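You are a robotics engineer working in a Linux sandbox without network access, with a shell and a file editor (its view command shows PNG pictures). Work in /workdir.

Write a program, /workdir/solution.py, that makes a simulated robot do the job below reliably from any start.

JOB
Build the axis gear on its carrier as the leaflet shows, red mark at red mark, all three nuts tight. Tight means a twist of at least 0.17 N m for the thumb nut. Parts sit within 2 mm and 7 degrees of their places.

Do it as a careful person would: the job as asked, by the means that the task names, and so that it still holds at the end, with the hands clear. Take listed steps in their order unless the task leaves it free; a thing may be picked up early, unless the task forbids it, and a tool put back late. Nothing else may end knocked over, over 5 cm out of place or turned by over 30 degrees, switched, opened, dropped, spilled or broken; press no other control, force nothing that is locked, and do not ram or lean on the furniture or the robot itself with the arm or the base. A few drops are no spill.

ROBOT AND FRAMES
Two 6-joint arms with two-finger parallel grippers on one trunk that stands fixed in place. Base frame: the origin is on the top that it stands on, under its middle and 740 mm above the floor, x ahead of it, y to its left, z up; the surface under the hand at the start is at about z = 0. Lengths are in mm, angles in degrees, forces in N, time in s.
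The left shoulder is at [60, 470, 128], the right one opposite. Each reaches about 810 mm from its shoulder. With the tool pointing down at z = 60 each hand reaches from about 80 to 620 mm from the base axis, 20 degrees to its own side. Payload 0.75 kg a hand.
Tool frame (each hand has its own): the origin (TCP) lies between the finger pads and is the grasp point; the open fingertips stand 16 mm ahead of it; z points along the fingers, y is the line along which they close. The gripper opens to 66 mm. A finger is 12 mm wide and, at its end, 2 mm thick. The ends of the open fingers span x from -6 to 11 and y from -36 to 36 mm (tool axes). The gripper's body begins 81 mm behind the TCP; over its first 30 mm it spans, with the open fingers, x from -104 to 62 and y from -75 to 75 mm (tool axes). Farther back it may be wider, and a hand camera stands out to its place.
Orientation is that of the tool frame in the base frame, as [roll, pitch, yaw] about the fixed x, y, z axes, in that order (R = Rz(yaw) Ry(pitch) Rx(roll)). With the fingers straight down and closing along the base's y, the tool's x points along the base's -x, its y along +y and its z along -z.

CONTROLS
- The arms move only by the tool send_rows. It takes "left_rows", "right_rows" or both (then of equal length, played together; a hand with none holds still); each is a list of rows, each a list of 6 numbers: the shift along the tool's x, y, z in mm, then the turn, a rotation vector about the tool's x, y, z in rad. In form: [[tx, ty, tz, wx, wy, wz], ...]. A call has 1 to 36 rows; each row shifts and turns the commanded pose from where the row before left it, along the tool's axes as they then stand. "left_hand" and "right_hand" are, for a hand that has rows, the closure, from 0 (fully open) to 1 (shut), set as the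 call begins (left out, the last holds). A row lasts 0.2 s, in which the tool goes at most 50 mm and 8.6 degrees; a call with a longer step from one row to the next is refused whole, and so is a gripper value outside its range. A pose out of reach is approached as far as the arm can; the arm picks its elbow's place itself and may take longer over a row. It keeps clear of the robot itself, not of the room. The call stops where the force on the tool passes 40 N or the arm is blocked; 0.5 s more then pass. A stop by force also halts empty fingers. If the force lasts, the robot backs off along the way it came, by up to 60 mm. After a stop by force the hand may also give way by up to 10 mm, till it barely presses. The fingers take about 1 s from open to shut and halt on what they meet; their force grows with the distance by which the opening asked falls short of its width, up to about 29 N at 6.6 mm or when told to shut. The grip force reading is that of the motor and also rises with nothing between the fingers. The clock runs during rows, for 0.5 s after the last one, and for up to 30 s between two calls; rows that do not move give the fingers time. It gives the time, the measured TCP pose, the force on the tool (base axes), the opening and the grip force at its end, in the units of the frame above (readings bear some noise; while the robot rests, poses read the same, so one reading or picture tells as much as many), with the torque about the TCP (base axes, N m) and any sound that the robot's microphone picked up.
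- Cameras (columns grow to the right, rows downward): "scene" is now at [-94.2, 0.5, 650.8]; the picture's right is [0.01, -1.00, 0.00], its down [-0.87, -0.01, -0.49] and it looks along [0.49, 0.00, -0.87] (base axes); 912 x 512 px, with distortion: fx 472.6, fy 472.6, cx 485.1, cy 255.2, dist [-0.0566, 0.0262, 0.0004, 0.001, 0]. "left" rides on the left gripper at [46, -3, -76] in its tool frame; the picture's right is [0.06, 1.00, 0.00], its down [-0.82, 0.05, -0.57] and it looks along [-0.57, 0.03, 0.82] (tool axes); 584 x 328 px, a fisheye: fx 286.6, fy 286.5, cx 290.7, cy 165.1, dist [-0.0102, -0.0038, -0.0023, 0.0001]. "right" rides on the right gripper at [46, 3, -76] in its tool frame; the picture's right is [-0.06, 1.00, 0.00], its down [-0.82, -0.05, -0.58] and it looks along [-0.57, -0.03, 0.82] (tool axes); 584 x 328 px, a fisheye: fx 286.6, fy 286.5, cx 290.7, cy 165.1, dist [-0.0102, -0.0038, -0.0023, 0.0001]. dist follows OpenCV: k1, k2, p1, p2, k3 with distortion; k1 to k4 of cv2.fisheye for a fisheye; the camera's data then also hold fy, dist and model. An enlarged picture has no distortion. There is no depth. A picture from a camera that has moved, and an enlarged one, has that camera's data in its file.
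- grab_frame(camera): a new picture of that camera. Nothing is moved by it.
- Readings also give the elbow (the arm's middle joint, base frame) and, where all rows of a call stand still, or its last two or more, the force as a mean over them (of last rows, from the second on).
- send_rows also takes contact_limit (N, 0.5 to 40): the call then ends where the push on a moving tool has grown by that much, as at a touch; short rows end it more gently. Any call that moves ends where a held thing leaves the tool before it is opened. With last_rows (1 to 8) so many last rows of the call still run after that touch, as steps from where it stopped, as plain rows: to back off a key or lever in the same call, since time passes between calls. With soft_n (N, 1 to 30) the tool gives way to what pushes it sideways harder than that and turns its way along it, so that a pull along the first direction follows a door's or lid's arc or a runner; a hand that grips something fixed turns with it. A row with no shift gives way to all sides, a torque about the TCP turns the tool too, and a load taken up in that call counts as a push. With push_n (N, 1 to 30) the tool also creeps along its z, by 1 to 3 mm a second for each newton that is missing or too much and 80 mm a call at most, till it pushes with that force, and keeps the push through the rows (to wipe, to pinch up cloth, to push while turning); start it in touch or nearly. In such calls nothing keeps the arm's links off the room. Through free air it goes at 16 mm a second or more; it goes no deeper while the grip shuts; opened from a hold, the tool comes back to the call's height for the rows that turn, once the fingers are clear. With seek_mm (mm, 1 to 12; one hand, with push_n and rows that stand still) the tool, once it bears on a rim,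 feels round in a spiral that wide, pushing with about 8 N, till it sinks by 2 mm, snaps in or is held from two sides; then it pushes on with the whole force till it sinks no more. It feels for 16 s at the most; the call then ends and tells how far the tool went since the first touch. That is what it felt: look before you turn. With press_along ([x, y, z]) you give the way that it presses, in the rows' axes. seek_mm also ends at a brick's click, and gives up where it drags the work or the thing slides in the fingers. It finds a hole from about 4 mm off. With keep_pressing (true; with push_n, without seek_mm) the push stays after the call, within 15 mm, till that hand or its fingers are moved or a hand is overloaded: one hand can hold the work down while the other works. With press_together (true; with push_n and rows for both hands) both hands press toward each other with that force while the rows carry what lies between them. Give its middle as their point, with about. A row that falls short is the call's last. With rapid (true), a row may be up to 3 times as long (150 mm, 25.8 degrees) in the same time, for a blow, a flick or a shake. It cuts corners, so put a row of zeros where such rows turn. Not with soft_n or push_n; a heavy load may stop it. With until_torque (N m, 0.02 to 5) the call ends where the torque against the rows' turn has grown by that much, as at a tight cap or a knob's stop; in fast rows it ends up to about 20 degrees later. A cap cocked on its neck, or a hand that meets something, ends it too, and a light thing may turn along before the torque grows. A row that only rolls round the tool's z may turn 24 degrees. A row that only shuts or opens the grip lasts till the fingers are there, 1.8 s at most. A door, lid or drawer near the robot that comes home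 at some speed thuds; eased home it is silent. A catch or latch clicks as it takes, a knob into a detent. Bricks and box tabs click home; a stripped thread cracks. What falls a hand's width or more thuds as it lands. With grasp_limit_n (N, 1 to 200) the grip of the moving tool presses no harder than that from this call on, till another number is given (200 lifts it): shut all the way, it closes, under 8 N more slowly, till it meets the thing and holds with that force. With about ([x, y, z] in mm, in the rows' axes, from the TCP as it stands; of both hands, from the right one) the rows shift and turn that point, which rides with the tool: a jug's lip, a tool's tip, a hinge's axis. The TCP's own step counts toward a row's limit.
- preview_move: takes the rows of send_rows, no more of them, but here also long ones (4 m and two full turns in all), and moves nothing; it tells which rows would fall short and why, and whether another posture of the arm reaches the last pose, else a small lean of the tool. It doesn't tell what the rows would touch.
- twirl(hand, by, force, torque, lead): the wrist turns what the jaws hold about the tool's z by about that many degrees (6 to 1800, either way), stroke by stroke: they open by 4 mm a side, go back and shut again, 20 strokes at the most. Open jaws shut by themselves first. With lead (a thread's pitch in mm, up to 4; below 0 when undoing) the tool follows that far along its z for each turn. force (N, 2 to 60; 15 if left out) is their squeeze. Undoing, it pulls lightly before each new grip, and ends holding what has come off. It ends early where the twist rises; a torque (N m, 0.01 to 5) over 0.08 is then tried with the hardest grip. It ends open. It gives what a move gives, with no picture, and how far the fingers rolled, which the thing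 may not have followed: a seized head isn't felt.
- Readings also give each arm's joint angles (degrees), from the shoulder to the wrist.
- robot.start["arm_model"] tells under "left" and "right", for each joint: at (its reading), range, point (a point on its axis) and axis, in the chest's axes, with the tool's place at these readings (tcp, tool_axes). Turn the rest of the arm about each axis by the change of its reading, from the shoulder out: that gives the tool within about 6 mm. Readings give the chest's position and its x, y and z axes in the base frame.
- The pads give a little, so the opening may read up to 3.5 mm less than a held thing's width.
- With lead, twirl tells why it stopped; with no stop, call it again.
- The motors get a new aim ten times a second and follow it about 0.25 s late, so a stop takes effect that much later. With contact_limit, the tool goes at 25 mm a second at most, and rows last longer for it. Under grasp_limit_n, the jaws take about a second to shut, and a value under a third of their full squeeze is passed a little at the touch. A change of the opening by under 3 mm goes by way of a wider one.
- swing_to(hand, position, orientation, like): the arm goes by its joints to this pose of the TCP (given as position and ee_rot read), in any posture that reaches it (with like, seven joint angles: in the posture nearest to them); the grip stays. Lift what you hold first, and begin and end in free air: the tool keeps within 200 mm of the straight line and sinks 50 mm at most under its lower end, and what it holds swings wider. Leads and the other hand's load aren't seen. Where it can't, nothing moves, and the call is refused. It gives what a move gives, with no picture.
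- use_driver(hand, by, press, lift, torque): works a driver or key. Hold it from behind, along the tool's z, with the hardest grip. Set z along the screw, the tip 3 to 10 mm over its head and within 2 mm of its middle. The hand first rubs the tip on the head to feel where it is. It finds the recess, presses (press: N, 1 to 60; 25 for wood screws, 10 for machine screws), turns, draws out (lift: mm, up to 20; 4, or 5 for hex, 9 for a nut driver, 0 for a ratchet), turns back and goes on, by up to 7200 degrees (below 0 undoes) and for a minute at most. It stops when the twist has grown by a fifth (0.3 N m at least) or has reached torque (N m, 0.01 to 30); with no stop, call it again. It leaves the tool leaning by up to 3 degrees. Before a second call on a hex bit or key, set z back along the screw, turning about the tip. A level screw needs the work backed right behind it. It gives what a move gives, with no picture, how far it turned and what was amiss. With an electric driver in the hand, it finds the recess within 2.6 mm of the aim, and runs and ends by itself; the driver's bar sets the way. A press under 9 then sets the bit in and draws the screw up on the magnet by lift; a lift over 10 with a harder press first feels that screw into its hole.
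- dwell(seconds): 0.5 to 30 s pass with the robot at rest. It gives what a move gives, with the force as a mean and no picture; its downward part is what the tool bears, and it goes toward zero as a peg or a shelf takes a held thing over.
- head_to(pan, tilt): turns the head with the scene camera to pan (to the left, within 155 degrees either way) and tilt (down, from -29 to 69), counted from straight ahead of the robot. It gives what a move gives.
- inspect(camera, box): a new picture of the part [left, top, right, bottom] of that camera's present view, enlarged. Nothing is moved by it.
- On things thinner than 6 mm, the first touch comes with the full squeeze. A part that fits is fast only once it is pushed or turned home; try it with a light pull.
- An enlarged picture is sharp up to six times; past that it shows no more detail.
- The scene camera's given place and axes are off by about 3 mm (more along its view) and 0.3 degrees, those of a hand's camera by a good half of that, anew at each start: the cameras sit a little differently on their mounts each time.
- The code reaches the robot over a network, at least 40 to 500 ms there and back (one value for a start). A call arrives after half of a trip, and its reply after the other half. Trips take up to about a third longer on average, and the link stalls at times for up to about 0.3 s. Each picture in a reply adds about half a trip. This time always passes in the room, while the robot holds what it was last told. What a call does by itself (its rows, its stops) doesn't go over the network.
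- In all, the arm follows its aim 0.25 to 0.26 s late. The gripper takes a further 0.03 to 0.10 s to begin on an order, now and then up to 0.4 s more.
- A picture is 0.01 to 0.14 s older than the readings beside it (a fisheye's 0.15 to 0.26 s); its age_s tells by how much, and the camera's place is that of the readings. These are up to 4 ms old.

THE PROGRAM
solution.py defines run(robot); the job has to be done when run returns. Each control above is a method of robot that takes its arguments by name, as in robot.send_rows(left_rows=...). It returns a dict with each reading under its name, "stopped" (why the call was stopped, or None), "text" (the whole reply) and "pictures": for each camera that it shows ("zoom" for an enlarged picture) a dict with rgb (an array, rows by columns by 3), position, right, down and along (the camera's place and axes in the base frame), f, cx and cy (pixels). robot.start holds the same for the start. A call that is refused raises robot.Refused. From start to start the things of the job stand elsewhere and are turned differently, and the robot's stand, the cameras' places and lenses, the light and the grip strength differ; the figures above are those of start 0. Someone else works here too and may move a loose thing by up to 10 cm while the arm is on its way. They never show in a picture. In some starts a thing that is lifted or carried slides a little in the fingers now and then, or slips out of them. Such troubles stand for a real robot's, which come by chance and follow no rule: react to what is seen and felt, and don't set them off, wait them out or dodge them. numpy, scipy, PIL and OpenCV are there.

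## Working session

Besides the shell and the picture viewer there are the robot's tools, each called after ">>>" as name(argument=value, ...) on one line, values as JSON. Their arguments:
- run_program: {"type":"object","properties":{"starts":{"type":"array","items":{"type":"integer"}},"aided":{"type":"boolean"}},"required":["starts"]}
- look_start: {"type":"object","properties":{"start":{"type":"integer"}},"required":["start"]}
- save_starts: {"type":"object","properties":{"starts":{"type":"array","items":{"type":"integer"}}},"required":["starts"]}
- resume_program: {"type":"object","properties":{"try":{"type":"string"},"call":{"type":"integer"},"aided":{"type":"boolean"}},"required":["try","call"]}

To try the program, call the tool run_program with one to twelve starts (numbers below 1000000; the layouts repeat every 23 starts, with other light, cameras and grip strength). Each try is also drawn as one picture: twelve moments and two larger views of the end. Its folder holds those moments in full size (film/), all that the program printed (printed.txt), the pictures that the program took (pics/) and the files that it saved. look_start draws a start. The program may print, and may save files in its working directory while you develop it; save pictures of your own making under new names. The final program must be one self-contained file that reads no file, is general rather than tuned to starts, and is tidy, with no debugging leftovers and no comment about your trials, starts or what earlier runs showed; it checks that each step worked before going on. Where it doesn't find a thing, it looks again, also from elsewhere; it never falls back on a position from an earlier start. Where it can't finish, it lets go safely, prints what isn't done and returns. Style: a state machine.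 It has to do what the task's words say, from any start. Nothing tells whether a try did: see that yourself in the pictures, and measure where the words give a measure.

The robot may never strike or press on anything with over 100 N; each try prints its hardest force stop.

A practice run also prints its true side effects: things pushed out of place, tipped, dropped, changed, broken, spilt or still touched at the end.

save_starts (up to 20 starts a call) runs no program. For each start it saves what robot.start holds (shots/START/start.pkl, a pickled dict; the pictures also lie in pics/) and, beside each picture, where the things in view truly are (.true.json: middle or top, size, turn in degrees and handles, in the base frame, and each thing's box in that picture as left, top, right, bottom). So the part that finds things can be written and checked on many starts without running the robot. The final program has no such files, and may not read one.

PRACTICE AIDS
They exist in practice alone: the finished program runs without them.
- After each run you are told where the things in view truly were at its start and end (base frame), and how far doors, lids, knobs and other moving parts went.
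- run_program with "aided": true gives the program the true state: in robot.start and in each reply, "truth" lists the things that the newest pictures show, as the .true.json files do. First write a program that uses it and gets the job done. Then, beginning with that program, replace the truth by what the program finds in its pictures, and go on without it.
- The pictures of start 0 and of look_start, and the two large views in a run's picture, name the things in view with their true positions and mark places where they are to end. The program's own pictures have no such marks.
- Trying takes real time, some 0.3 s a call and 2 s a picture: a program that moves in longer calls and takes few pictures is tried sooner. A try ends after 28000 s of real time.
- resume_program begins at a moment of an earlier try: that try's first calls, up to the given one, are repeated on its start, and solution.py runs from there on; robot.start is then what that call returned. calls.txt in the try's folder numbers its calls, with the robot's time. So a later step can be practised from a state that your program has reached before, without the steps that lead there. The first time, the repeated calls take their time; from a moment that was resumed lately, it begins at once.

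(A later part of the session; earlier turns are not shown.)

```bash
cd /workdir; cat src/a_geometry.py src/b_shapes.py src/c_parts.py
```

```text
"""Builds the axis gear on its carrier in the leaflet's order and tightens the three thumb nuts.

Things are found by laying models of their edges on the pictures: first with the scene camera, then with a hand's
camera, which measures the held part and the assembly in one picture. Lengths are in mm and angles in degrees.

The states of the job (see Job):

    begin -> survey -> calibrate -> search -> choose -> approach -> grasp
    grasp -> bring -> insert -> release -> check -> choose      a part goes to its seat
    insert -> screw <-> tighten -> release                      a thumb nut is run down and tightened
    grasp -> set_down -> choose                                 a part is stood up, or left for the other hand
    any state -> recover -> survey, set_down or release         after a trouble
    choose -> finish                                            all is done, or a step will not succeed
    any state -> let_go                                         recovering does not succeed either
"""
import contextlib
import functools

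import numpy as np
import cv2
from scipy.optimize import least_squares
from scipy.spatial.transform import Rotation

UP = np.array([0.0, 0.0, 1.0])


# ---------------------------------------------------------------- geometry

def turn(vector):
    """Rotation matrix of a rotation vector given in degrees."""
    return cv2.Rodrigues(np.radians(np.asarray(vector, float)))[0]


def turn_of(matrix):
    """Rotation vector, in degrees, of a rotation matrix."""
    return np.degrees(Rotation.from_matrix(matrix[:3, :3]).as_rotvec())


def frame(place=(0, 0, 0), axes=None, yaw=0.0):
    T = np.eye(4)
    T[:3, :3] = turn([0, 0, yaw]) if axes is None else axes
    T[:3, 3] = place
    return T


def inv(T):
    return frame(-T[:3, :3].T @ T[:3, 3], T[:3, :3].T)


def carry(T, points):
    return np.asarray(points, float) @ T[:3, :3].T + T[:3, 3]


def nudge(T, step):
    """T shifted (mm) and turned (degrees) in its own axes."""
    return T @ frame(step[:3], turn(step[3:]))


def step_between(A, B):
    D = inv(A) @ B
    return np.r_[D[:3, 3], turn_of(D)]


def norm(v):
    return np.linalg.norm(v, axis=-1)


def unit(v):
    v = np.asarray(v, float)
    return v / np.maximum(norm(v), 1e-12)[..., None]


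def wrap(angle, period=360.0):
    return (angle + period / 2) % period - period / 2


def heading(angle):
    return np.array([np.cos(np.radians(angle)), np.sin(np.radians(angle)), 0.0])


def bearing(v):
    return float(np.degrees(np.arctan2(v[1], v[0])))


def level(points, z=0.0):
    return np.c_[points[:, :2], np.full(len(points), z)]


def yaw_of(T):
    return bearing([T[0, 0] + T[1, 1], T[1, 0] - T[0, 1]])


def lean_of(T):
    return float(np.degrees(np.arccos(np.clip(T[2, 2], -1, 1))))


class Trouble(Exception):
    """A step did not go as planned."""
# ---------------------------------------------------------------- shapes

def circle(radius, centre=(0, 0), count=96):
    a = (np.arange(count) + 0.5) * 2 * np.pi / count
    return np.c_[np.cos(a), np.sin(a)] * radius + np.asarray(centre)[:2]


def rectangle(half_x, half_y):
    return np.array([[-1, -1], [1, -1], [1, 1], [-1, 1]], float) * [half_x, half_y]


def dee(radius, flat, centre=(0, 0)):
    outline = circle(radius)
    outline[:, 1] = np.maximum(outline[:, 1], -flat)
    return outline + centre


def resample(outline, spacing, least=16):
    """Evenly spaced points of a closed outline, with their tangents."""
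    closed = np.vstack([outline, outline[:1]])
    s = np.r_[0, np.cumsum(norm(np.diff(closed, axis=0)))]
    count = max(least, int(s[-1] / spacing))
    at = (np.arange(count) + 0.5) * s[-1] / count

    def point(t):
        return np.c_[np.interp(t % s[-1], s, closed[:, 0]), np.interp(t % s[-1], s, closed[:, 1])]
    return point(at), unit(point(at + 0.4) - point(at - 0.4))


class Shape:
    """A body made of upright slabs, with the edges that a camera can see on it.

    Its posts (x, y, radius, top) are a coarse stand-in that the hand keeps clear of.
    """
    CELL = 0.25

    def __init__(self, spacing):
        self.spacing = spacing
        self.points, self.tangents, self.posts = np.zeros((0, 3)), np.zeros((0, 3)), np.zeros((0, 4))
        self.walls, self.slabs = [], []

    def edge(self, outline, z):
        p, t = resample(outline, self.spacing)
        self.points = np.vstack([self.points, np.c_[p, np.full(len(p), z)]])
        self.tangents = np.vstack([self.tangents, np.c_[t, np.zeros(len(p))]])

    def slab(self, outline, z0, z1, holes=()):
        low, high = outline.min(0) - 1, outline.max(0) + 1
        mask = np.zeros(np.ceil((high - low) / self.CELL).astype(int)[::-1] + 1, np.uint8)
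        for loop, value in [(outline, 1)] + [(hole, 0) for hole in holes]:
            cv2.fillPoly(mask, [np.round((loop - low) / self.CELL * 16).astype(np.int32)], value, shift=4)
        mask = cv2.erode(mask, cv2.getStructuringElement(cv2.MORPH_ELLIPSE, (5, 5)))
        self.slabs.append((np.r_[low, z0 + 0.3], np.r_[high, z1 - 0.3], mask.astype(bool)))

    def column(self, outline, z0, z1, holes=()):
        """A slab whose outline is seen against what lies behind it."""
        count = max(2, int((z1 - z0) / self.spacing))
        p, t = resample(outline, 0.5, 64)
        self.walls.append((p, np.c_[t[:, 1], -t[:, 0]], z0 + (np.arange(count) + 0.5) * (z1 - z0) / count))
        self.slab(outline, z0, z1, holes)

    def block(self, outline, z0, z1, holes=()):
        """A column with sharp edges."""
        self.column(outline, z0, z1, holes)
        self.edge(outline, z0)
        for loop in [outline, *holes]:
            self.edge(loop, z1)

    def post(self, places, radius, top):
        for place in np.atleast_2d(places):
            self.posts = np.vstack([self.posts, [place[0], place[1], radius, top]])

    def edges(self, eye):
        """Points and directions of the edges and of the outline as seen from eye."""
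        points, tangents = [self.points], [self.tangents]
        for p, n, heights in self.walls:
            facing = ((eye[:2] - p) * n).sum(1) > 0
            for i in np.flatnonzero(facing != np.roll(facing, 1)):
                points.append(np.c_[np.tile((p[i] + p[i - 1]) / 2, (len(heights), 1)), heights])
                tangents.append(np.tile(UP, (len(heights), 1)))
        return np.vstack(points), np.vstack(tangents)

    def top(self, points):
        """How high the body reaches at the places of the points."""
        tops = np.zeros(len(points))
        for low, high, mask in self.slabs:
            cell = np.clip(np.round((points[:, :2] - low[:2]) / self.CELL).astype(int), 0, np.array(mask.shape[::-1]) - 1)
            tops = np.maximum(tops, mask[cell[:, 1], cell[:, 0]] * (high[2] + 0.3))
        return tops

    def hides(self, points, eye):
        """Which of the points lie behind this body."""
        hidden = np.zeros(len(points), bool)
        ray = eye - points
        ray[np.abs(ray) < 1e-9] = 1e-9
        for low, high, mask in self.slabs:
            a, b = (low - points) / ray, (high - points) / ray
            enter = np.maximum(np.minimum(a, b).max(1), 0)
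            leave = np.minimum(np.maximum(a, b).min(1), 1)
            k = np.flatnonzero((enter < leave) & ~hidden)
            if len(k):
                t = enter[k, None] + (leave - enter)[k, None] * np.linspace(0, 1, 16)
                cell = np.round((points[k, None, :2] + t[..., None] * ray[k, None, :2] - low[:2]) / self.CELL).astype(int)
                hidden[k] = mask[cell[..., 1], cell[..., 0]].any(1)
        return hidden


class Tipped:
    """A shape that is put in another pose."""

    def __init__(self, shape, pose):
        self.shape, self.pose, self.points = shape, pose, carry(pose, shape.points)
        posts = np.vstack([shape.posts * [1, 1, 1, share] for share in np.linspace(0.15, 0.85, 6)])
        self.posts = np.c_[carry(pose, posts[:, [0, 1, 3]])[:, :2], posts[:, 2], np.full(len(posts), self.points[:, 2].max())]

    def edges(self, eye):
        points, tangents = self.shape.edges(carry(inv(self.pose), eye))
        return carry(self.pose, points), tangents @ self.pose[:3, :3].T

    def hides(self, points, eye):
        back = inv(self.pose)
        return self.shape.hides(carry(back, points), carry(back, eye))
# ---------------------------------------------------------------- parts
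# Each part's frame lies under its middle and has the base's axes when it is in place; the red marks are at -x.

MIDDLE = np.zeros(3)
STUDS = [heading(a) * 28 for a in (0, 120, 240)]
DISC_HOLES = [heading(a) * 28 for a in range(0, 360, 60)]
PIN_HOLES = [heading(k * 360 / 7 - 90) * 52 for k in range(7)]
THROW = 3.0
SEAT_Z, BOSS_Z, COVER_Z, NUT_Z, SHAFT_Z, STUD_Z = 17.0, 31.2, 65.7, 71.3, 77.0, 81.0


def grid(half_x, half_y, spacing):
    x, y = (np.linspace(-half, half, int(2 * half / spacing) + 2) for half in (half_x, half_y))
    return np.stack(np.meshgrid(x, y), -1).reshape(-1, 2)


def base_shape():
    s = Shape(3.0)
    s.block(rectangle(80, 80), 0, 6)
    s.edge(circle(68), SEAT_Z)
    s.slab(circle(68), 6, SEAT_Z)
    s.edge(circle(41), BOSS_Z - 1.5)
    s.edge(circle(39.5), BOSS_Z)
    s.slab(circle(41), SEAT_Z, BOSS_Z - 1.2)
    for corner in rectangle(68, 68):
        s.edge(circle(4.15, corner), 9.5)
    s.spacing = 1.5
    for stud in STUDS:
        s.edge(circle(3, stud), STUD_Z)
        s.column(circle(4, stud), BOSS_Z, STUD_Z - 1)
    s.edge(dee(5.9, 4.0), SHAFT_Z)
    s.column(dee(6, 4.1), BOSS_Z, SHAFT_Z)
    s.post(grid(68, 68, 18), 14, 9.5)
    s.post(MIDDLE, 68, SEAT_Z)
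    s.post(MIDDLE, 41, BOSS_Z)
    s.post(MIDDLE, 6, SHAFT_Z)
    s.post(STUDS, 4, STUD_Z)
    return s


def tray_shape():
    s = Shape(3.0)
    s.block(rectangle(65, 110), 0, 14.5)
    s.post(grid(54, 99, 16), 13, 14.5)
    return s


def leaflet_shape():
    s = Shape(6.0)
    s.edge(rectangle(148.5, 207.5) + [148.5, 0], 0)
    return s


def ring_shape():
    s = Shape(2.5)
    holes = [circle(6.35, place) for place in PIN_HOLES]
    s.block(circle(67.45), 0, 25, [circle(62.5)])
    s.edge(circle(41.3), 14)
    s.edge(circle(41.3), 0)
    s.slab(circle(64), 0, 14, [circle(41.3)] + holes)
    s.spacing = 1.5
    for hole in holes:
        s.edge(hole, 14)
    s.post(MIDDLE, 67.5, 14)
    s.post(circle(65, count=80), 2.8, 25)
    return s


def hole_shape():
    s = Shape(0.5)
    s.edge(circle(6.35), 14)
    return s


def cam_shape(side):
    s = Shape(1.0)
    hole = dee(6.4, 4.35, (0, -side * THROW))
    s.block(circle(12.8), 0, 9.8, [hole])
    s.edge(hole, 0)
    s.post(MIDDLE, 12.8, 10)
    return s


def wheel_shape():
    """A cam whose hole may be anywhere."""
    s = Shape(1.0)
    s.block(circle(12.8), 0, 9.8)
    s.post(MIDDLE, 12.8, 10)
    return s


def disc_shape(side):
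    t = np.linspace(0, 2 * np.pi, 360, endpoint=False)
    track = 52.8 * np.exp(1j * t) - side * 2.9 * np.exp(7j * t)
    normal = 52.8 * np.exp(1j * t) - 7 * side * 2.9 * np.exp(7j * t)
    outline = track - 7.45 * normal / np.abs(normal)
    s = Shape(2.0)
    s.block(np.c_[outline.real, outline.imag], 0, 10, [circle(13.35)] + [circle(10.4, place) for place in DISC_HOLES])
    s.post(MIDDLE, 43, 10)
    s.post([heading(a + 15 + 15 * side) * 30 for a in range(0, 360, 60)], 18.5, 10)
    return s


def rod_shape(radius, length, chamfer, bore=(), lying=False):
    s = Shape(0.8)
    end = [(radius, chamfer), (radius - chamfer, 0), *bore]
    for r, inward in end:
        s.edge(circle(r), length - inward)
    for r, inward in end if lying else end[:1]:
        s.edge(circle(r), inward + 0.1)
    s.column(circle(radius), chamfer, length - chamfer)
    s.post(MIDDLE, radius, length)
    return s


def sleeve_shape(lying=False):
    return rod_shape(6.94, 34, 1.0, [(4.95, 0), (4.28, 0.7)], lying)


def pin_shape(lying=False):
    return rod_shape(5.94, 48, 1.5, [], lying)


def cover_shape(inverted=False):
    s = Shape(1.5)
    outline = cv2.convexHull(np.vstack([circle(10.8, stud) for stud in STUDS]).astype(np.float32))[:, 0]
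    s.block(outline.astype(float), 0.3, 5.4, [circle(5.0, stud) for stud in STUDS])
    for hole in [circle(7.3)] + [circle(5.0, stud) for stud in STUDS] if inverted else []:
        s.edge(hole, 0.3)
    s.edge(circle(10.4), 21)
    s.edge(circle(7.3), 21)
    s.column(circle(11), 6, 20.3)
    s.post(MIDDLE, 25, 6)
    s.post(STUDS + [0.6 * stud for stud in STUDS], 12, 6)
    s.post(MIDDLE, 11, 21)
    return s


def nut_shape():
    s = Shape(1.0)
    s.block(circle(10.9), 16.4, 27.5)
    s.edge(circle(5.1), 28)
    s.edge(circle(6.95), 0.3)
    s.edge(circle(5.0), 0.3)
    s.column(circle(6.95), 0.3, 16.8)
    s.post(MIDDLE, 11, 28)
    return s


class Kind:
    """A sort of part. Its colour shows on the face (radius, height); it looks the same every period degrees."""

    def __init__(self, name, shape, colour, face, period=0.0):
        self.name, self.shape, self.colour, self.period = name, shape, colour, period
        self.face = np.c_[circle(face[0], count=12), np.full(12, face[1])]
        self.radius, self.height = norm(shape.points[:, :2]).max(), shape.points[:, 2].max()
        self.body = [(shape, np.eye(4))]
        self.part, self.righted, self.pose = self, self, np.eye(4)
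        self.yaws = np.arange(0, period or 1, min(15.0, (200 if self.radius > 30 else 300) / self.radius))

    def sole(self):
        """Points of a flat part on which it can rest."""
        points = level(grid(self.radius, self.radius, self.radius / 12))
        return points[self.shape.top(points) > 0]


class Fallen(Kind):
    """A part that lies on its side or stands on its head; one carry can bring it to the state righted."""

    def __init__(self, state, righted, shape, pose, face, period):
        part = righted.part
        super().__init__(f'{state} {part.name}', Tipped(shape, pose), part.colour, face, period)
        self.part, self.righted, self.pose = part, righted, pose


def on_its_side(kind, slant=0.0):
    return frame([-kind.height / 2, 0, kind.radius - 17 * np.sin(np.radians(slant))], turn([0, 90 - slant, 0]))


def on_its_head(kind):
    return frame(UP * kind.height, turn([180, 0, 0]))


BASE = Kind('base', base_shape(), 'black', (55, SEAT_Z), 360)
TRAY = Kind('tray', tray_shape(), 'grey', (40, 14.5), 180)
LEAFLET = Kind('leaflet', leaflet_shape(), 'grey', (1, 0), 360)
RING = Kind('ring', ring_shape(), 'grey', (44, 14), 360 / 7)
HOLE = Kind('pin hole', hole_shape(), 'black', (3, 14))
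GOLD_CAM = Kind('gold cam', cam_shape(-1), 'gold', (11.3, 9.8), 360)
BLACK_CAM = Kind('black cam', cam_shape(1), 'black', (11.3, 9.8), 360)
BLUE_DISC = Kind('blue disc', disc_shape(-1), 'blue', (15.5, 10), 60)
RED_DISC = Kind('red disc', disc_shape(1), 'red', (15.5, 10), 60)
SLEEVE = Kind('sleeve', sleeve_shape(), 'gold', (5.6, 34))
PIN = Kind('pin', pin_shape(), 'grey', (2.8, 48))
COVER = Kind('cover', cover_shape(), 'green', (9, 21), 120)
NUT = Kind('thumb nut', nut_shape(), 'black', (8, 28))
LYING_SLEEVE = Fallen('lying', SLEEVE, sleeve_shape(True), on_its_side(SLEEVE), (3, 13), 180)
LYING_PIN = Fallen('lying', PIN, pin_shape(True), on_its_side(PIN), (2, 11), 180)
LYING_NUT = Fallen('lying', NUT, NUT.shape, on_its_side(NUT), (3, 17), 360)
SLANTING_NUT = Fallen('slanting', NUT, NUT.shape, on_its_side(NUT, 13.5), (3, 17), 360)
INVERTED_NUT = Fallen('inverted', LYING_NUT, NUT.shape, on_its_head(NUT), (8, 12), 0)
INVERTED_COVER = Fallen('inverted', COVER, cover_shape(True), on_its_head(COVER), (13, 21), 120)
LEANING_COVER = Fallen('leaning', COVER, cover_shape(True), frame(UP * 21.8, turn([0, -48.5, 0]) @ turn([180, 0, 0])), (7, 3), 360)
LYING_CAMS = [Fallen('lying', cam, wheel_shape(), on_its_side(cam), (3, 22), 180) for cam in (GOLD_CAM, BLACK_CAM)]
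FLAT = [RING, GOLD_CAM, BLACK_CAM, BLUE_DISC, RED_DISC, COVER]
SHINY_RODS = [LYING_SLEEVE, LYING_PIN]
FALLEN = SHINY_RODS + LYING_CAMS + [LYING_NUT, SLANTING_NUT, INVERTED_NUT, INVERTED_COVER, LEANING_COVER]

# The leaflet's steps: each part with its seat in the base's frame.
STEPS = ([(RING, UP * SEAT_Z),
          (GOLD_CAM, [0, -THROW, BOSS_Z]), (BLUE_DISC, [0, -THROW, BOSS_Z]),
          (BLACK_CAM, [0, THROW, BOSS_Z + 10]), (RED_DISC, [0, THROW, BOSS_Z + 10])]
         + [(SLEEVE, stud + UP * BOSS_Z) for stud in STUDS]
         + [(PIN, hole + UP * SEAT_Z) for hole in PIN_HOLES]
         + [(COVER, UP * COVER_Z)]
         + [(NUT, stud + UP * NUT_Z) for stud in STUDS])
```

```bash
cd /workdir; cat src/d_pictures.py src/e_room.py
```

```text
# ---------------------------------------------------------------- pictures

EDGE = 3.0


class View:
    """A picture with its lens and the pose (T) that its camera is taken to have."""

    def __init__(self, picture):
        self.rgb = np.ascontiguousarray(picture['rgb'])
        self.size = np.array(self.rgb.shape[1::-1])
        self.focal = np.array([picture['f'], picture.get('fy', picture['f'])], float)
        self.centre = np.array([picture['cx'], picture['cy']], float)
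        self.model, self.dist = picture.get('model'), picture.get('dist')
        axes = np.array([picture['right'], picture['down'], picture['along']], float).T
        self.T = frame(picture['position'], Rotation.from_matrix(axes).as_matrix())
        self.covered = np.zeros(self.rgb.shape[:2], np.uint8)

    @functools.lru_cache(5)
    def tone(self):
        return np.sqrt(self.rgb.astype(np.float32) + 6) * 16

    def project(self, points):
        """The pixels that show the points."""
        p = carry(inv(self.T), points)
        if self.model == 'fisheye':
            r = np.maximum(norm(p[..., :2]), 1e-9)
            a = np.arctan2(r, p[..., 2])
            xy = p[..., :2] * (a * np.polyval(np.r_[self.dist[::-1], 1], a * a) / r)[..., None]
        else:
            xy = p[..., :2] / np.maximum(p[..., 2:], 1e-3)
            if self.model is not None:
                k1, k2, p1, p2, k3 = self.dist
                x, y = xy[..., 0], xy[..., 1]
                r = x * x + y * y
                xy = np.stack([x * k + 2 * p1 * x * y + p2 * (r + 2 * x * x),
                               y * k + p1 * (r + 2 * y * y) + 2 * p2 * x * y], -1)
        return xy * self.focal + self.centre

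    def cover(self, points):
        """Blanks the hull of these points out of the picture."""
        hull = cv2.convexHull(np.clip(self.project(points), -3000, 3000).astype(np.int32))
        cv2.fillConvexPoly(self.covered, hull, 255)

    def inside(self, pixels, margin=3):
        ok = ((pixels > margin) & (pixels < self.size - 1 - margin)).all(-1)
        ok &= self.sample(pixels, self.covered) == 0
        if self.model == 'fisheye':
            ok &= norm((pixels - self.centre) / self.focal) < 0.98
        return ok

    def box(self, place, radius, aspect=1.0):
        """The box to enlarge so as to see a ball of that radius."""
        half = np.clip(radius * self.focal[0] / norm(place - self.T[:3, 3]), 24, self.size[1] / 2) * np.array([aspect, 1])
        middle = np.clip(self.project(np.asarray(place, float)), half, self.size - half)
        return [float(v) for v in np.r_[middle - half, middle + half]]

    @staticmethod
    def sample(pixels, image, blend=cv2.INTER_LINEAR):
        count = pixels.size // 2
        rows = np.zeros((count // 1024 + 1, 1024, 2), np.float32)
        rows.reshape(-1, 2)[:count] = pixels.reshape(-1, 2)
        out = cv2.remap(image, rows, None, blend, borderMode=cv2.BORDER_REPLICATE)
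        return out.reshape(-1, *image.shape[2:])[:count].reshape(pixels.shape[:-1] + image.shape[2:])

    def in_sight(self, points, bodies):
        """Which of the points none of the bodies (shape, pose) hides."""
        seen = np.ones(len(points), bool)
        for shape, pose in bodies:
            back = inv(pose)
            seen[seen] = ~shape.hides(carry(back, points[seen]), carry(back, self.T[:3, 3]))
        return seen

    def visible_edges(self, bodies, T, others=(), anywhere=False):
        """Edge points and directions, in the frame T, of bodies (shape, pose in T) that nothing hides."""
        placed = [(shape, T @ pose) for shape, pose in bodies]
        eye = self.T[:3, 3]
        points, tangents = [], []
        for shape, pose in placed:
            p, t = shape.edges(carry(inv(pose), eye))
            points.append(carry(pose, p))
            tangents.append(t @ pose[:3, :3].T)
        points, tangents = np.vstack(points), np.vstack(tangents)
        keep = np.flatnonzero(self.inside(self.project(points)) | anywhere)
        keep = keep[self.in_sight(points[keep], placed + list(others))]
        return carry(inv(T), points[keep]), tangents[keep] @ T[:3, :3]

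    def across(self, points, tangents):
        """Pixels of edge points and the picture's directions along and across them."""
        pixels = self.project(points)
        along = unit(self.project(points + 0.05 * tangents) - pixels)
        return pixels, along, along[..., ::-1] * [1, -1]

    def profiles(self, points, tangents, reach):
        """Edge strength on a line across each edge point, for whole pixels from -reach to reach."""
        pixels, along, normal = self.across(points, tangents)
        s = np.arange(-reach - 2, reach + 3)
        grid = (pixels[:, None, None] + normal[:, None, None] * s[:, None, None]
                + along[:, None, None] * np.array([-2, -1, 0, 1, 2])[:, None])
        line = self.sample(grid, self.tone()).mean(2)
        slope = (2 * (line[:, 3:-1] - line[:, 1:-3]) + line[:, 4:] - line[:, :-4]) / 8
        return pixels, normal, norm(slope)

    @functools.lru_cache(6)
    def grain(self, sigma):
        """For each pixel, how clearly an edge runs by and which way (as the doubled angle of its normal)."""
        smooth = cv2.GaussianBlur(self.tone(), (0, 0), sigma)
        gx, gy = (cv2.Sobel(smooth, cv2.CV_32F, *order) * (max(1.0, sigma) / 8) for order in ((1, 0), (0, 1)))
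        xx, yy, xy = (cv2.transform(a * b, np.ones((1, 3))) for a, b in ((gx, gx), (gy, gy), (gx, gy)))
        return cv2.GaussianBlur(np.dstack([xx - yy, 2 * xy]) / (xx + yy + EDGE ** 2)[..., None], (0, 0), sigma)


def spots(reach, cell):
    """Level shifts on a grid within the reach."""
    line = np.arange(-(reach // cell), reach // cell + 1) * cell
    shifts = np.stack(np.meshgrid(line, line, [0.0]), -1).reshape(-1, 3)
    return shifts[norm(shifts) <= reach]


def spun(T, yaws):
    """T turned about its own z by each of the yaws."""
    return [T @ frame(yaw=yaw) for yaw in yaws]


def sweep(view, bodies, poses, shifts, cell, others=(), count=1, apart=6.0, in_part=False):
    """The best of the poses, each tried at all the shifts, with their scores. In part, what is out of view does not count."""
    blur = cell * view.focal[0] / norm(poses[0][:3, 3] + shifts.mean(0) - view.T[:3, 3])
    field = view.grain(round(max(2.0, 1.2 * blur)) / 3)
    scores = np.zeros((len(poses), len(shifts)))
    for pose, score in zip(poses, scores):
        points, tangents = view.visible_edges(bodies, frame(shifts.mean(0)) @ pose, others, anywhere=True)
        stride = len(points) // 160 + 1
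        points, tangents = carry(pose, points[::stride]), tangents[::stride] @ pose[:3, :3].T
        for first in range(0, len(shifts) * (len(points) > 0), 250):
            pixels, _, normal = view.across(points + shifts[first:first + 250, None], tangents)
            a, b = np.moveaxis(view.sample(pixels, field), -1, 0)
            x, y = np.moveaxis(normal, -1, 0)
            seen = view.inside(pixels)
            score[first:first + 250] = ((a * (x * x - y * y) + b * 2 * x * y) * seen).mean(1) / (seen.mean(1) + 0.1) ** in_part
    best, found = scores.max(0), []
    while len(found) < count and best.max() > 0:
        k = best.argmax()
        found.append((best[k], frame(shifts[k]) @ poses[scores[:, k].argmax()]))
        best[norm(shifts - shifts[k]) < apart] = 0
    return found


def nearest_edges(strength, width):
    """For each profile the offset and the clearness of its best peak near the middle."""
    reach = strength.shape[1] // 2
    a, b, c = strength[:, :-2], strength[:, 1:-1], strength[:, 2:]
    s = np.arange(1 - reach, reach)
    clear = b * b / (b * b + EDGE ** 2) * ((b >= a) & (b > c))
    best = (clear * b ** 0.3 * np.exp(-0.5 * (s / width[:, None]) ** 2)).argmax(1)
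    k = np.arange(len(best))
    a, b, c = a[k, best], b[k, best], c[k, best]
    return s[best] + np.clip(0.5 * (a - c) / np.minimum(a - 2 * b + c, -1e-6), -0.5, 0.5), clear[k, best]


class Fit:
    """The pose T of some bodies that lays their edges on those of the views; share of the count edge points agree.

    Spread says how far T may be from the start, and widths how far an edge is sought in each round.
    """

    def __init__(self, views, bodies, start, spread, others=(), widths=(2.0, 1.0, 0.5, 0.25)):
        T, hold = start, np.diag(1 / np.maximum(np.asarray(spread, float), 1e-3) ** 2)
        self.T, self.share, self.count = T, 0.0, 0
        for width in widths:
            seen = [(view, *view.visible_edges(bodies, T, others)) for view in views]
            seen = [item for item in seen if len(item[1]) > 3]
            if not seen:
                return
            for _ in range(3):
                J, r, clear, tolerance = map(np.concatenate, zip(*(self.match(*item, T, width) for item in seen)))
                step, offset = np.zeros(6), step_between(start, T)
                for _ in range(4):
                    agree = clear / (1 + ((r - J @ step) / tolerance) ** 2) ** 2
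                    w = agree / (2 * tolerance) ** 2
                    step = np.linalg.solve(J.T @ (J * w[:, None]) + hold, J.T @ (w * r) - hold @ offset)
                T = nudge(T, step)
        self.T, self.share, self.count = T, float(agree.mean()), len(agree)

    @staticmethod
    def match(view, points, tangents, T, width):
        """For each edge point: how it moves with the pose, how far off and how clear its edge is, and the tolerance."""
        world = carry(T, points)
        scale = view.focal[0] / norm(world - view.T[:3, 3])
        width = np.maximum(width * scale, 1.0)
        pixels, normal, strength = view.profiles(world, tangents @ T[:3, :3].T, int(2 * width.max()) + 2)
        offset, clear = nearest_edges(strength, width)
        J = np.stack([((view.project(carry(nudge(T, d), points)) - pixels) * normal).sum(1) / 0.01
                      for d in np.eye(6) * 0.01], 1)
        return J, offset, clear, width * 0.8


def best_fit(view, kind, poses, shifts, spread, others, trust=1.0):
    """The best fit of a part, begun from the first and likeliest of the poses, and from what a near and a wide sweep find."""
    spread = np.array(spread) * [1, 1, 1, 1, 1, bool(kind.period)]
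    starts = poses[:1]
    for some_poses, some_shifts, count in ((poses[:3], shifts[norm(shifts) < 4.5], 2), (poses, shifts, 5)):
        starts += [T for _, T in sweep(view, kind.body, some_poses, some_shifts, 1, others, count, 2.2, in_part=True)]
    fits = [Fit([view], kind.body, T, spread, others, (1.5, 0.7, 0.3, 0.2)) for T in starts]
    return max(fits, key=lambda fit: fit.share - trust * norm(step_between(poses[0], fit.T).reshape(2, 3)) @ [0.007, 0.004])
# ---------------------------------------------------------------- the table and what stands on it

HUES = {'wood': (0, 0), 'grey': (-0.18, 0.27), 'gold': (0.09, -0.74), 'blue': (-0.61, 0.84),
        'red': (0.93, 0.15), 'green': (-1.05, -0.24)}
COLOUR_BITS = {colour: 1 << k for k, colour in enumerate([*HUES, 'black'])}
SHOULDERS = {'left': np.array([60.0, 470.0, 128.0]), 'right': np.array([60.0, -470.0, 128.0])}
OWN_POSTS = np.array([[x, y, radius, top] for x, y, _ in SHOULDERS.values() for radius, top in ((103, 5), (71, 175))]
                     + [[0, 0, 56, 12], [0, 0, 46, 92], [0, 0, 24, 700]])
TRAY_HOLES_Z = 4.0
SLOPES = spots(20, 1) * 0.03


def upright(T, z=None):
    """T stood straight, at the height z if that is given."""
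    return frame([T[0, 3], T[1, 3], T[2, 3] if z is None else z], yaw=yaw_of(T))


def colours_of(view, wood):
    """For each pixel, a bit for each colour that it may show, judged against the wood. Dull steel and shiny black overlap."""
    shade = np.log((cv2.GaussianBlur(view.rgb.astype(np.float32), (0, 0), 1.0) + 4) / np.float32(wood + 4))
    hue, light = shade[..., [0, 2]] - shade[..., 1:2], shade[..., 1]
    nearest = np.argmin([norm(hue - np.float32(known)) for known in HUES.values()], 0)
    masks = {colour: nearest == k for k, colour in enumerate(HUES)}
    masks['black'], masks['grey'] = masks['grey'] & (light < -0.45), masks['grey'] & (light > -0.9)
    return sum(mask * np.uint8(COLOUR_BITS[colour]) for colour, mask in masks.items())


def close_colours(view):
    """The colours of a hand camera's view, whose warmest quarter is taken to be wood."""
    rgb = view.rgb[::4, ::4].reshape(-1, 3).astype(float)
    warmth = (rgb[:, 0] - rgb[:, 2]) / (rgb[:, 1] + 30) - view.covered[::4, ::4].ravel()
    return colours_of(view, np.median(rgb[warmth >= np.percentile(warmth, 75)], 0))


def coloured(view, colour, points):
    """Whether each point shows that colour."""
    pixels = view.project(points)
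    return (view.sample(pixels, view.colours, cv2.INTER_NEAREST) & COLOUR_BITS[colour] > 0) & view.inside(pixels)


def streak(view, kind, T):
    """The pose near T of a shiny lying rod, whose edges are lost in reflections, by the streak of its colour; or None."""
    half = np.array([kind.part.height / 2, kind.part.radius])
    around = level(grid(*(half + [9, 6]), 0.7), 1.3 * half[1])
    for _ in range(4):
        hits = coloured(view, kind.colour, carry(T, around))
        points = around[hits, :2] @ [1, 1j]
        if len(points) < 50:
            return None
        middle = points.mean()
        T = T @ frame([middle.real, middle.imag, 0], yaw=np.angle(((points - middle) ** 2).sum(), deg=True) / 2)
    off = np.abs(around[:, :2])
    core, ends, halo = (off < half * [1, 0.4]).all(1), off[:, 0] > 0.7 * half[0], (off > half + 3).any(1)
    return T if min(hits[core].mean(), hits[core & ends].mean() + 0.1) - 3 * hits[halo].mean() > 0.55 else None


def turned_to_mark(views, T):
    """The ring's pose turned by whole holes so that its red mark lies at -x, and how plain the mark is."""
    marks = np.array([heading(180 + a) * 65 + UP * 25 for a in np.arange(-2.5, 2.6, 0.5)])
    poses = [nudge(T, [0, 0, 0, 0, 0, k * RING.period]) for k in range(7)]
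    redness = np.zeros(7)
    for view in views:
        pixels = view.project(np.array([carry(pose, marks) for pose in poses]))
        rgb = view.sample(pixels, view.rgb).astype(float) + 4
        red = np.log(rgb[..., 0] * rgb[..., 2] / rgb[..., 1] ** 2)
        redness = np.maximum(redness, ((red - np.median(red)) * view.inside(pixels)).max(1))
    return poses[redness.argmax()], np.diff(np.sort(redness))[-1]


class Thing:
    """A thing of a kind at its pose T."""

    def __init__(self, kind, T, score=1.0):
        self.kind, self.T, self.score = kind, T, score

    @property
    def place(self):
        return self.T[:3, 3]

    @property
    def middle(self):
        return carry(self.T, UP * self.kind.height / 2)

    @property
    def hull(self):
        return carry(self.T, self.kind.shape.points)

    @property
    def posts(self):
        if self.kind is LEAFLET:
            points = carry(self.T, level(grid(148.5, 207.5, 20) + [148.5, 0]))
            return np.c_[points[:, :2], np.full(len(points), 10.0), points[:, 2] + 10]
        own = self.kind.shape.posts
        tops = carry(self.T, own[:, [0, 1, 3]])
        return np.c_[tops[:, :2], own[:, 2], tops[:, 2]]

    def matches(self, other):
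        return other.kind is self.kind and norm(other.place - self.place) < 5

    def clashes(self, other):
        a, b = self.posts, other.posts
        return (norm(a[:, None, :2] - b[:, :2]) < a[:, 2:3] + b[:, 2] - 4).any()


class Room:
    """What is known of the table: the base, the fixed things, the loose parts and those built in.

    Mirages are parts that a close look did not bear out.
    """

    def __init__(self):
        self.base = self.camera_error = None
        self.fixtures, self.loose, self.built = [], [], []
        self.strangers, self.sides = np.zeros((0, 4)), {}
        self.mirages = []

    @property
    def things(self):
        return [self.base] + self.fixtures + self.loose + self.built

    def posts(self, without=None):
        return np.vstack([OWN_POSTS, self.strangers] + [thing.posts for thing in self.things if thing is not without])

    def floor(self, points):
        """How high the table, the tray or the base with its ring is at these points."""
        supports = [thing for thing in [self.base] + self.fixtures + self.built[:1] if thing.kind is not LEAFLET]
        tops = [(thing.kind.shape.top(carry(inv(thing.T), points)), thing.place[2]) for thing in supports]
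        return np.max([(top > 0) * (top + z) for top, z in tops], 0)

    def rest(self, kind, T):
        """The pose in which a part comes to rest at T's place and turn. A flat one may lie aslant across an edge."""
        T = upright(T, 0)
        if kind not in FLAT:
            z = self.floor(T[None, :3, 3])[0]
            return upright(T, z if kind in FALLEN else TRAY_HOLES_Z * np.isclose(z, TRAY.height))
        sole = carry(T, kind.sole)
        middles = (self.floor(sole) - SLOPES @ (sole - T[:3, 3]).T).max(1)
        k = (middles + 0.1 * norm(SLOPES)).argmin()
        return frame(T[:3, 3] + UP * middles[k], turn(np.degrees(np.cross(unit(SLOPES[k] + UP), UP))) @ T[:3, :3])

    def rests(self, kind, T, eye):
        """The poses in which a part may rest that looks from eye as if it stood on the table at T."""
        ray, heights = eye - carry(T, UP * kind.height / 2), np.arange(3, 22, 3)
        poses = [self.rest(kind, frame(ray * z / ray[2]) @ T) for z in heights]
        poses = [pose for pose, z in zip(poses, heights) if abs(pose[2, 3] - z) < 2]
        return poses if self.floor(T[None, :3, 3]).any() else poses + [T]

    @contextlib.contextmanager
    def moved(self, part, thing):
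        """The room as it would be with that thing in the part's stead."""
        loose = self.loose
        self.loose = [thing if other is part else other for other in loose]
        yield
        self.loose = loose

    def has_loose(self, kind):
        return any(part.kind.part is kind and not any(map(part.matches, self.mirages)) for part in self.loose)

    def on_base(self, thing):
        return norm((thing.place - self.base.place)[:2]) < RING.radius

    def screens(self, place, reach, without=None):
        """The bodies near a place, which may hide what is looked for there."""
        return [(thing.kind.shape, thing.T) for thing in self.things
                if thing is not without and norm(thing.place[:2] - place[:2]) < reach + thing.kind.radius]

    def assembly(self):
        """The base with the parts built in, as bodies in its frame."""
        return BASE.body + [(thing.kind.shape, inv(self.base.T) @ thing.T) for thing in self.built]


class Search:
    """Finds loose parts in some views; each view is searched at its share of the places on the table."""
    TABLE = level(grid(355, 600, 1.5) + [305, 0])

    def __init__(self, room, views):
        self.room, self.views = room, views
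        places = self.TABLE[(self.TABLE[:, 1] < room.sides['left']) & (self.TABLE[:, 1] > -room.sides['right'])]
        places = places[norm(places - room.base.place) > 80]
        off_middle = np.array([np.abs(view.project(places + UP * 15) / view.size - 0.5).max(1) for view in views])
        self.shares = [places[(off_middle.min(0) < 0.5) & (off_middle.argmin(0) == k)] for k in range(len(views))]

    def showing(self, kind, T):
        """The views that show a part at T."""
        return [view for view in self.views if view.inside(view.project(carry(T, kind.face))).any()]

    def candidates(self, kind):
        """Everything that looks like a part of this kind."""
        found = []
        cell = 3 if kind.radius > 15 else 1.5
        for view, places in zip(self.views, self.shares):
            places = places[::1 if cell < 2 else 3]
            places = places[coloured(view, kind.colour, places[:, None] + kind.face[::6]).any(1)]
            places = places[coloured(view, kind.colour, places[:, None] + kind.face[::2]).mean(1) > 0.55]
            if len(places):
                for score, T in sweep(view, kind.body, spun(frame(), kind.yaws), places, cell, count=8, apart=kind.radius * 1.5):
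                    for pose in self.room.rests(kind, T, view.T[:3, 3]) if score > 0.2 else []:
                        found += self.closer(view, kind, pose)
        return found

    def closer(self, view, kind, T):
        """A list with the part near T, if a closer study bears it out."""
        lying = streak(view, kind, T) if kind in SHINY_RODS else None
        if lying is not None:
            return [Thing(kind, lying, 0.58)]
        near = sweep(view, kind.body, spun(T, [0] if kind.radius > 30 else kind.yaws), spots(6, 1), 1)
        if not near or near[0][0] < 0.3:
            return []
        views, aslant = self.showing(kind, T), lean_of(T) > 1
        spread = [3, 3, *((1, 4, 4) if aslant else (0.3, 0.1, 0.1)), 8 if kind.period else 0.01]
        fit = Fit(views, kind.body, near[0][1], spread, widths=(1.5, 0.7))
        T = fit.T if aslant else upright(fit.T, T[2, 3])
        score = max((score for other in views for score, _ in sweep(other, kind.body, [T], spots(0, 1), 1)), default=0)
        face = np.max([coloured(other, kind.colour, carry(T, kind.face)) for other in views or [view]], 0)
        face &= view.in_sight(carry(T, kind.face), [(thing.kind.shape, thing.T) for thing in self.room.built])
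        if score < 0.45 or face.mean() < 0.5:
            return []
        return [Thing(kind, turned_to_mark(views, T)[0] if kind is RING else T, score)]

    def add_parts(self, wanted):
        """Adds to the loose parts, the plainest first, till there are as many of each sort as are wanted."""
        room = self.room
        kinds = [kind for kind in [*dict.fromkeys(wanted), *FALLEN] if kind.part in wanted]
        found = [thing for kind in kinds for thing in self.candidates(kind)]
        for thing in found:
            thing.score -= 0.05 * (thing.kind in FALLEN or lean_of(thing.T) > 1) + 0.12 * sum(map(thing.matches, room.mirages))
        for thing in sorted(found, key=lambda thing: -thing.score):
            taken = sum(other.kind.part is thing.kind.part for other in room.loose)
            if taken < wanted.count(thing.kind.part) and thing.score > 0.3 and not any(map(thing.clashes, room.loose)):
                room.loose.append(thing)
        return found


class Glance(Search):
    """A search in one picture of a hand camera."""

    def __init__(self, room, view):
        for thing in room.things:
            if thing.kind is not TRAY:
                view.cover(thing.hull)
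        view.colours = close_colours(view)
        super().__init__(room, [view])

    def find_part(self, kind):
        """Adds one more part of that sort, if one is to be seen. It is then no stranger any more."""
        room, known = self.room, len(self.room.loose)
        self.add_parts([kind] * (1 + sum(thing.kind.part is kind for thing in room.loose)))
        for part in room.loose[known:]:
            room.strangers = room.strangers[norm(room.strangers[:, :2] - part.place[:2]) > kind.radius + kind.height + 10]


class Survey(Search):
    """A search of the whole table, in a picture of the scene camera and enlarged tiles of it."""
    TILES = [np.array([x, y, 15.0]) for x in (70, 275, 500) for y in (-400, -135, 135, 400)]

    def __init__(self, room, whole, tiles):
        self.room, self.whole, self.views = room, whole, tiles
        wood = np.median(whole.sample(whole.project(level(grid(200, 400, 15) + [300, 0])), whole.rgb), 0)
        if room.base is None:
            self.find_base()
        for view in [whole] + tiles:
            view.T, view.colours = inv(room.camera_error) @ view.T, colours_of(view, wood)
            for x, y, radius, top in OWN_POSTS[OWN_POSTS[:, 3] > 10]:
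                view.cover(np.vstack([level(circle(radius, (x - back, y)), z) for back in (0, 99) for z in (0, min(top, 120))]))
        self.find_sides()
        self.find_fixtures()
        super().__init__(room, tiles)
        self.shares = [places[whole.inside(whole.project(places))] for places in self.shares]

    def find_base(self):
        """Finds the base, and by it how far the camera's given pose is off."""
        found = sweep(self.whole, BASE.body, spun(frame([290, 0, 0]), range(-18, 19, 6)), spots(240, 4), 4, count=3, apart=30)
        spread = [5, 5, 4, 0.3, 0.3, 5]
        for _, start in found:
            rough = Fit([self.whole], BASE.body, start, spread, widths=(4, 2, 1))
            fit = Fit(self.views, BASE.body, rough.T, spread, widths=(4, 2, 1, 0.5))
            if fit.share > 0.3:
                self.room.base = Thing(BASE, upright(fit.T, 0))
                self.room.camera_error = fit.T @ inv(self.room.base.T)
                return
        raise Trouble('the base is not to be seen')

    def find_fixtures(self):
        """Finds the tray and the leaflet, which the hands must keep clear of."""
        self.room.fixtures = []
        beside = frame(self.room.base.place + [0, -240, 0])
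        for score, T in sweep(self.whole, TRAY.body, spun(beside, range(-24, 25, 3)), spots(120, 4), 4):
            fit = Fit(self.views, TRAY.body, T, [5, 5, 0.3, 0.1, 0.1, 5], widths=(4, 2, 1))
            if fit.share > 0.3:
                self.room.fixtures.append(Thing(TRAY, upright(fit.T, 0), fit.share))
        leaning = [T @ frame(axes=turn([0, -63, 0])) for T in spun(frame([520, 0, 2]), range(-24, 25, 3))]
        for score, T in sweep(self.whole, LEAFLET.body, leaning, level(grid(110, 280, 7)), 7):
            fit = Fit([self.whole], LEAFLET.body, T, [3, 9, 9, 4, 2, 2], widths=(8, 4, 2))
            self.room.fixtures.append(Thing(LEAFLET, fit.T, score))
            self.whole.cover(self.room.fixtures[-1].hull)

    def find_sides(self):
        """How far the table reaches to either side; a wall may stand there."""
        rows = np.array([[[x, y, 0.0] for y in range(0, 1000, 5)] for x in range(300, 601, 30)])
        for side, sign in (('left', 1), ('right', -1)):
            wood = coloured(self.whole, 'wood', rows * [1, sign, 1])
            stretch = cv2.erode(wood.astype(np.uint8), np.ones((1, 7), np.uint8))
            self.room.sides[side] = np.median((stretch * rows[..., 1]).max(1)) + 15

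    def find_parts(self, wanted):
        """Finds the loose parts anew, but for those on the base."""
        self.room.loose = [thing for thing in self.room.loose if self.room.on_base(thing)]
        return self.add_parts(wanted)

    def find_lodged(self, kind, last):
        """Adds a flat part that has fallen on other things, on the base or near its last place, if one is to be seen."""
        room, found = self.room, []
        screens, toward = room.screens(room.base.place, 0), unit(self.whole.T[:3, 3] - room.base.place)
        places = np.vstack([spots(110, 5) + room.base.place, spots(80, 5) + last]) + UP * 35
        if kind is not RING:
            places = places[np.argsort(-coloured(self.whole, kind.colour, places[:, None] + kind.face).mean(1))[:100]]
        slants = [frame(axes=turn(tilt)) for tilt in spots(50, 10) if turn(tilt)[:, 2] @ toward > 0.4]
        poses = [T for slant in slants for T in spun(slant, [0] if kind is RING else kind.yaws[::2])]
        for _, T in sweep(self.whole, kind.body, poses, places, 4, count=12, apart=8):
            views = self.showing(kind, T)
            for widths in ((5, 3, 1.5), (2, 1, 0.5)):
                T = max(spun(T, kind.yaws), key=lambda pose: Fit(views, kind.body, pose, [0] * 6, screens, widths[-1:]).share)
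                fit = Fit(views, kind.body, T, [6, 6, 15, 10, 10, 10], screens, widths)
                T = fit.T
            if fit.share > 0.42 and T[:3, 2] @ toward > 0.3:
                found.append(Thing(kind, turned_to_mark(views, T)[0] if kind is RING else T, fit.share))
        room.loose += sorted(found, key=lambda thing: thing.score)[-1:]

    def find_strangers(self):
        """Posts for whatever else is not wood, as tall as the picture allows."""
        view = self.whole
        for thing in self.room.things:
            view.cover(np.vstack([thing.hull + shift for shift in spots(7, 7)]))
        for x, y, radius, top in OWN_POSTS:
            view.cover(np.vstack([level(circle(1.1 * radius + 10, (x, y)), z) for z in (0, min(top, 175))]))
        places = level(grid(290, 600, 9) + [330, 0])
        heights = np.arange(0, 91, 6)
        pixels = view.project(places[:, None] + heights[:, None] * UP)
        solid = ~coloured(view, 'wood', places[:, None] + heights[:, None] * UP) & view.inside(pixels)
        tops = np.cumprod(solid, 1).sum(1) * 6.0
        self.room.strangers = np.c_[places[:, :2], np.full(len(places), 7.0), tops][tops > 6]
```

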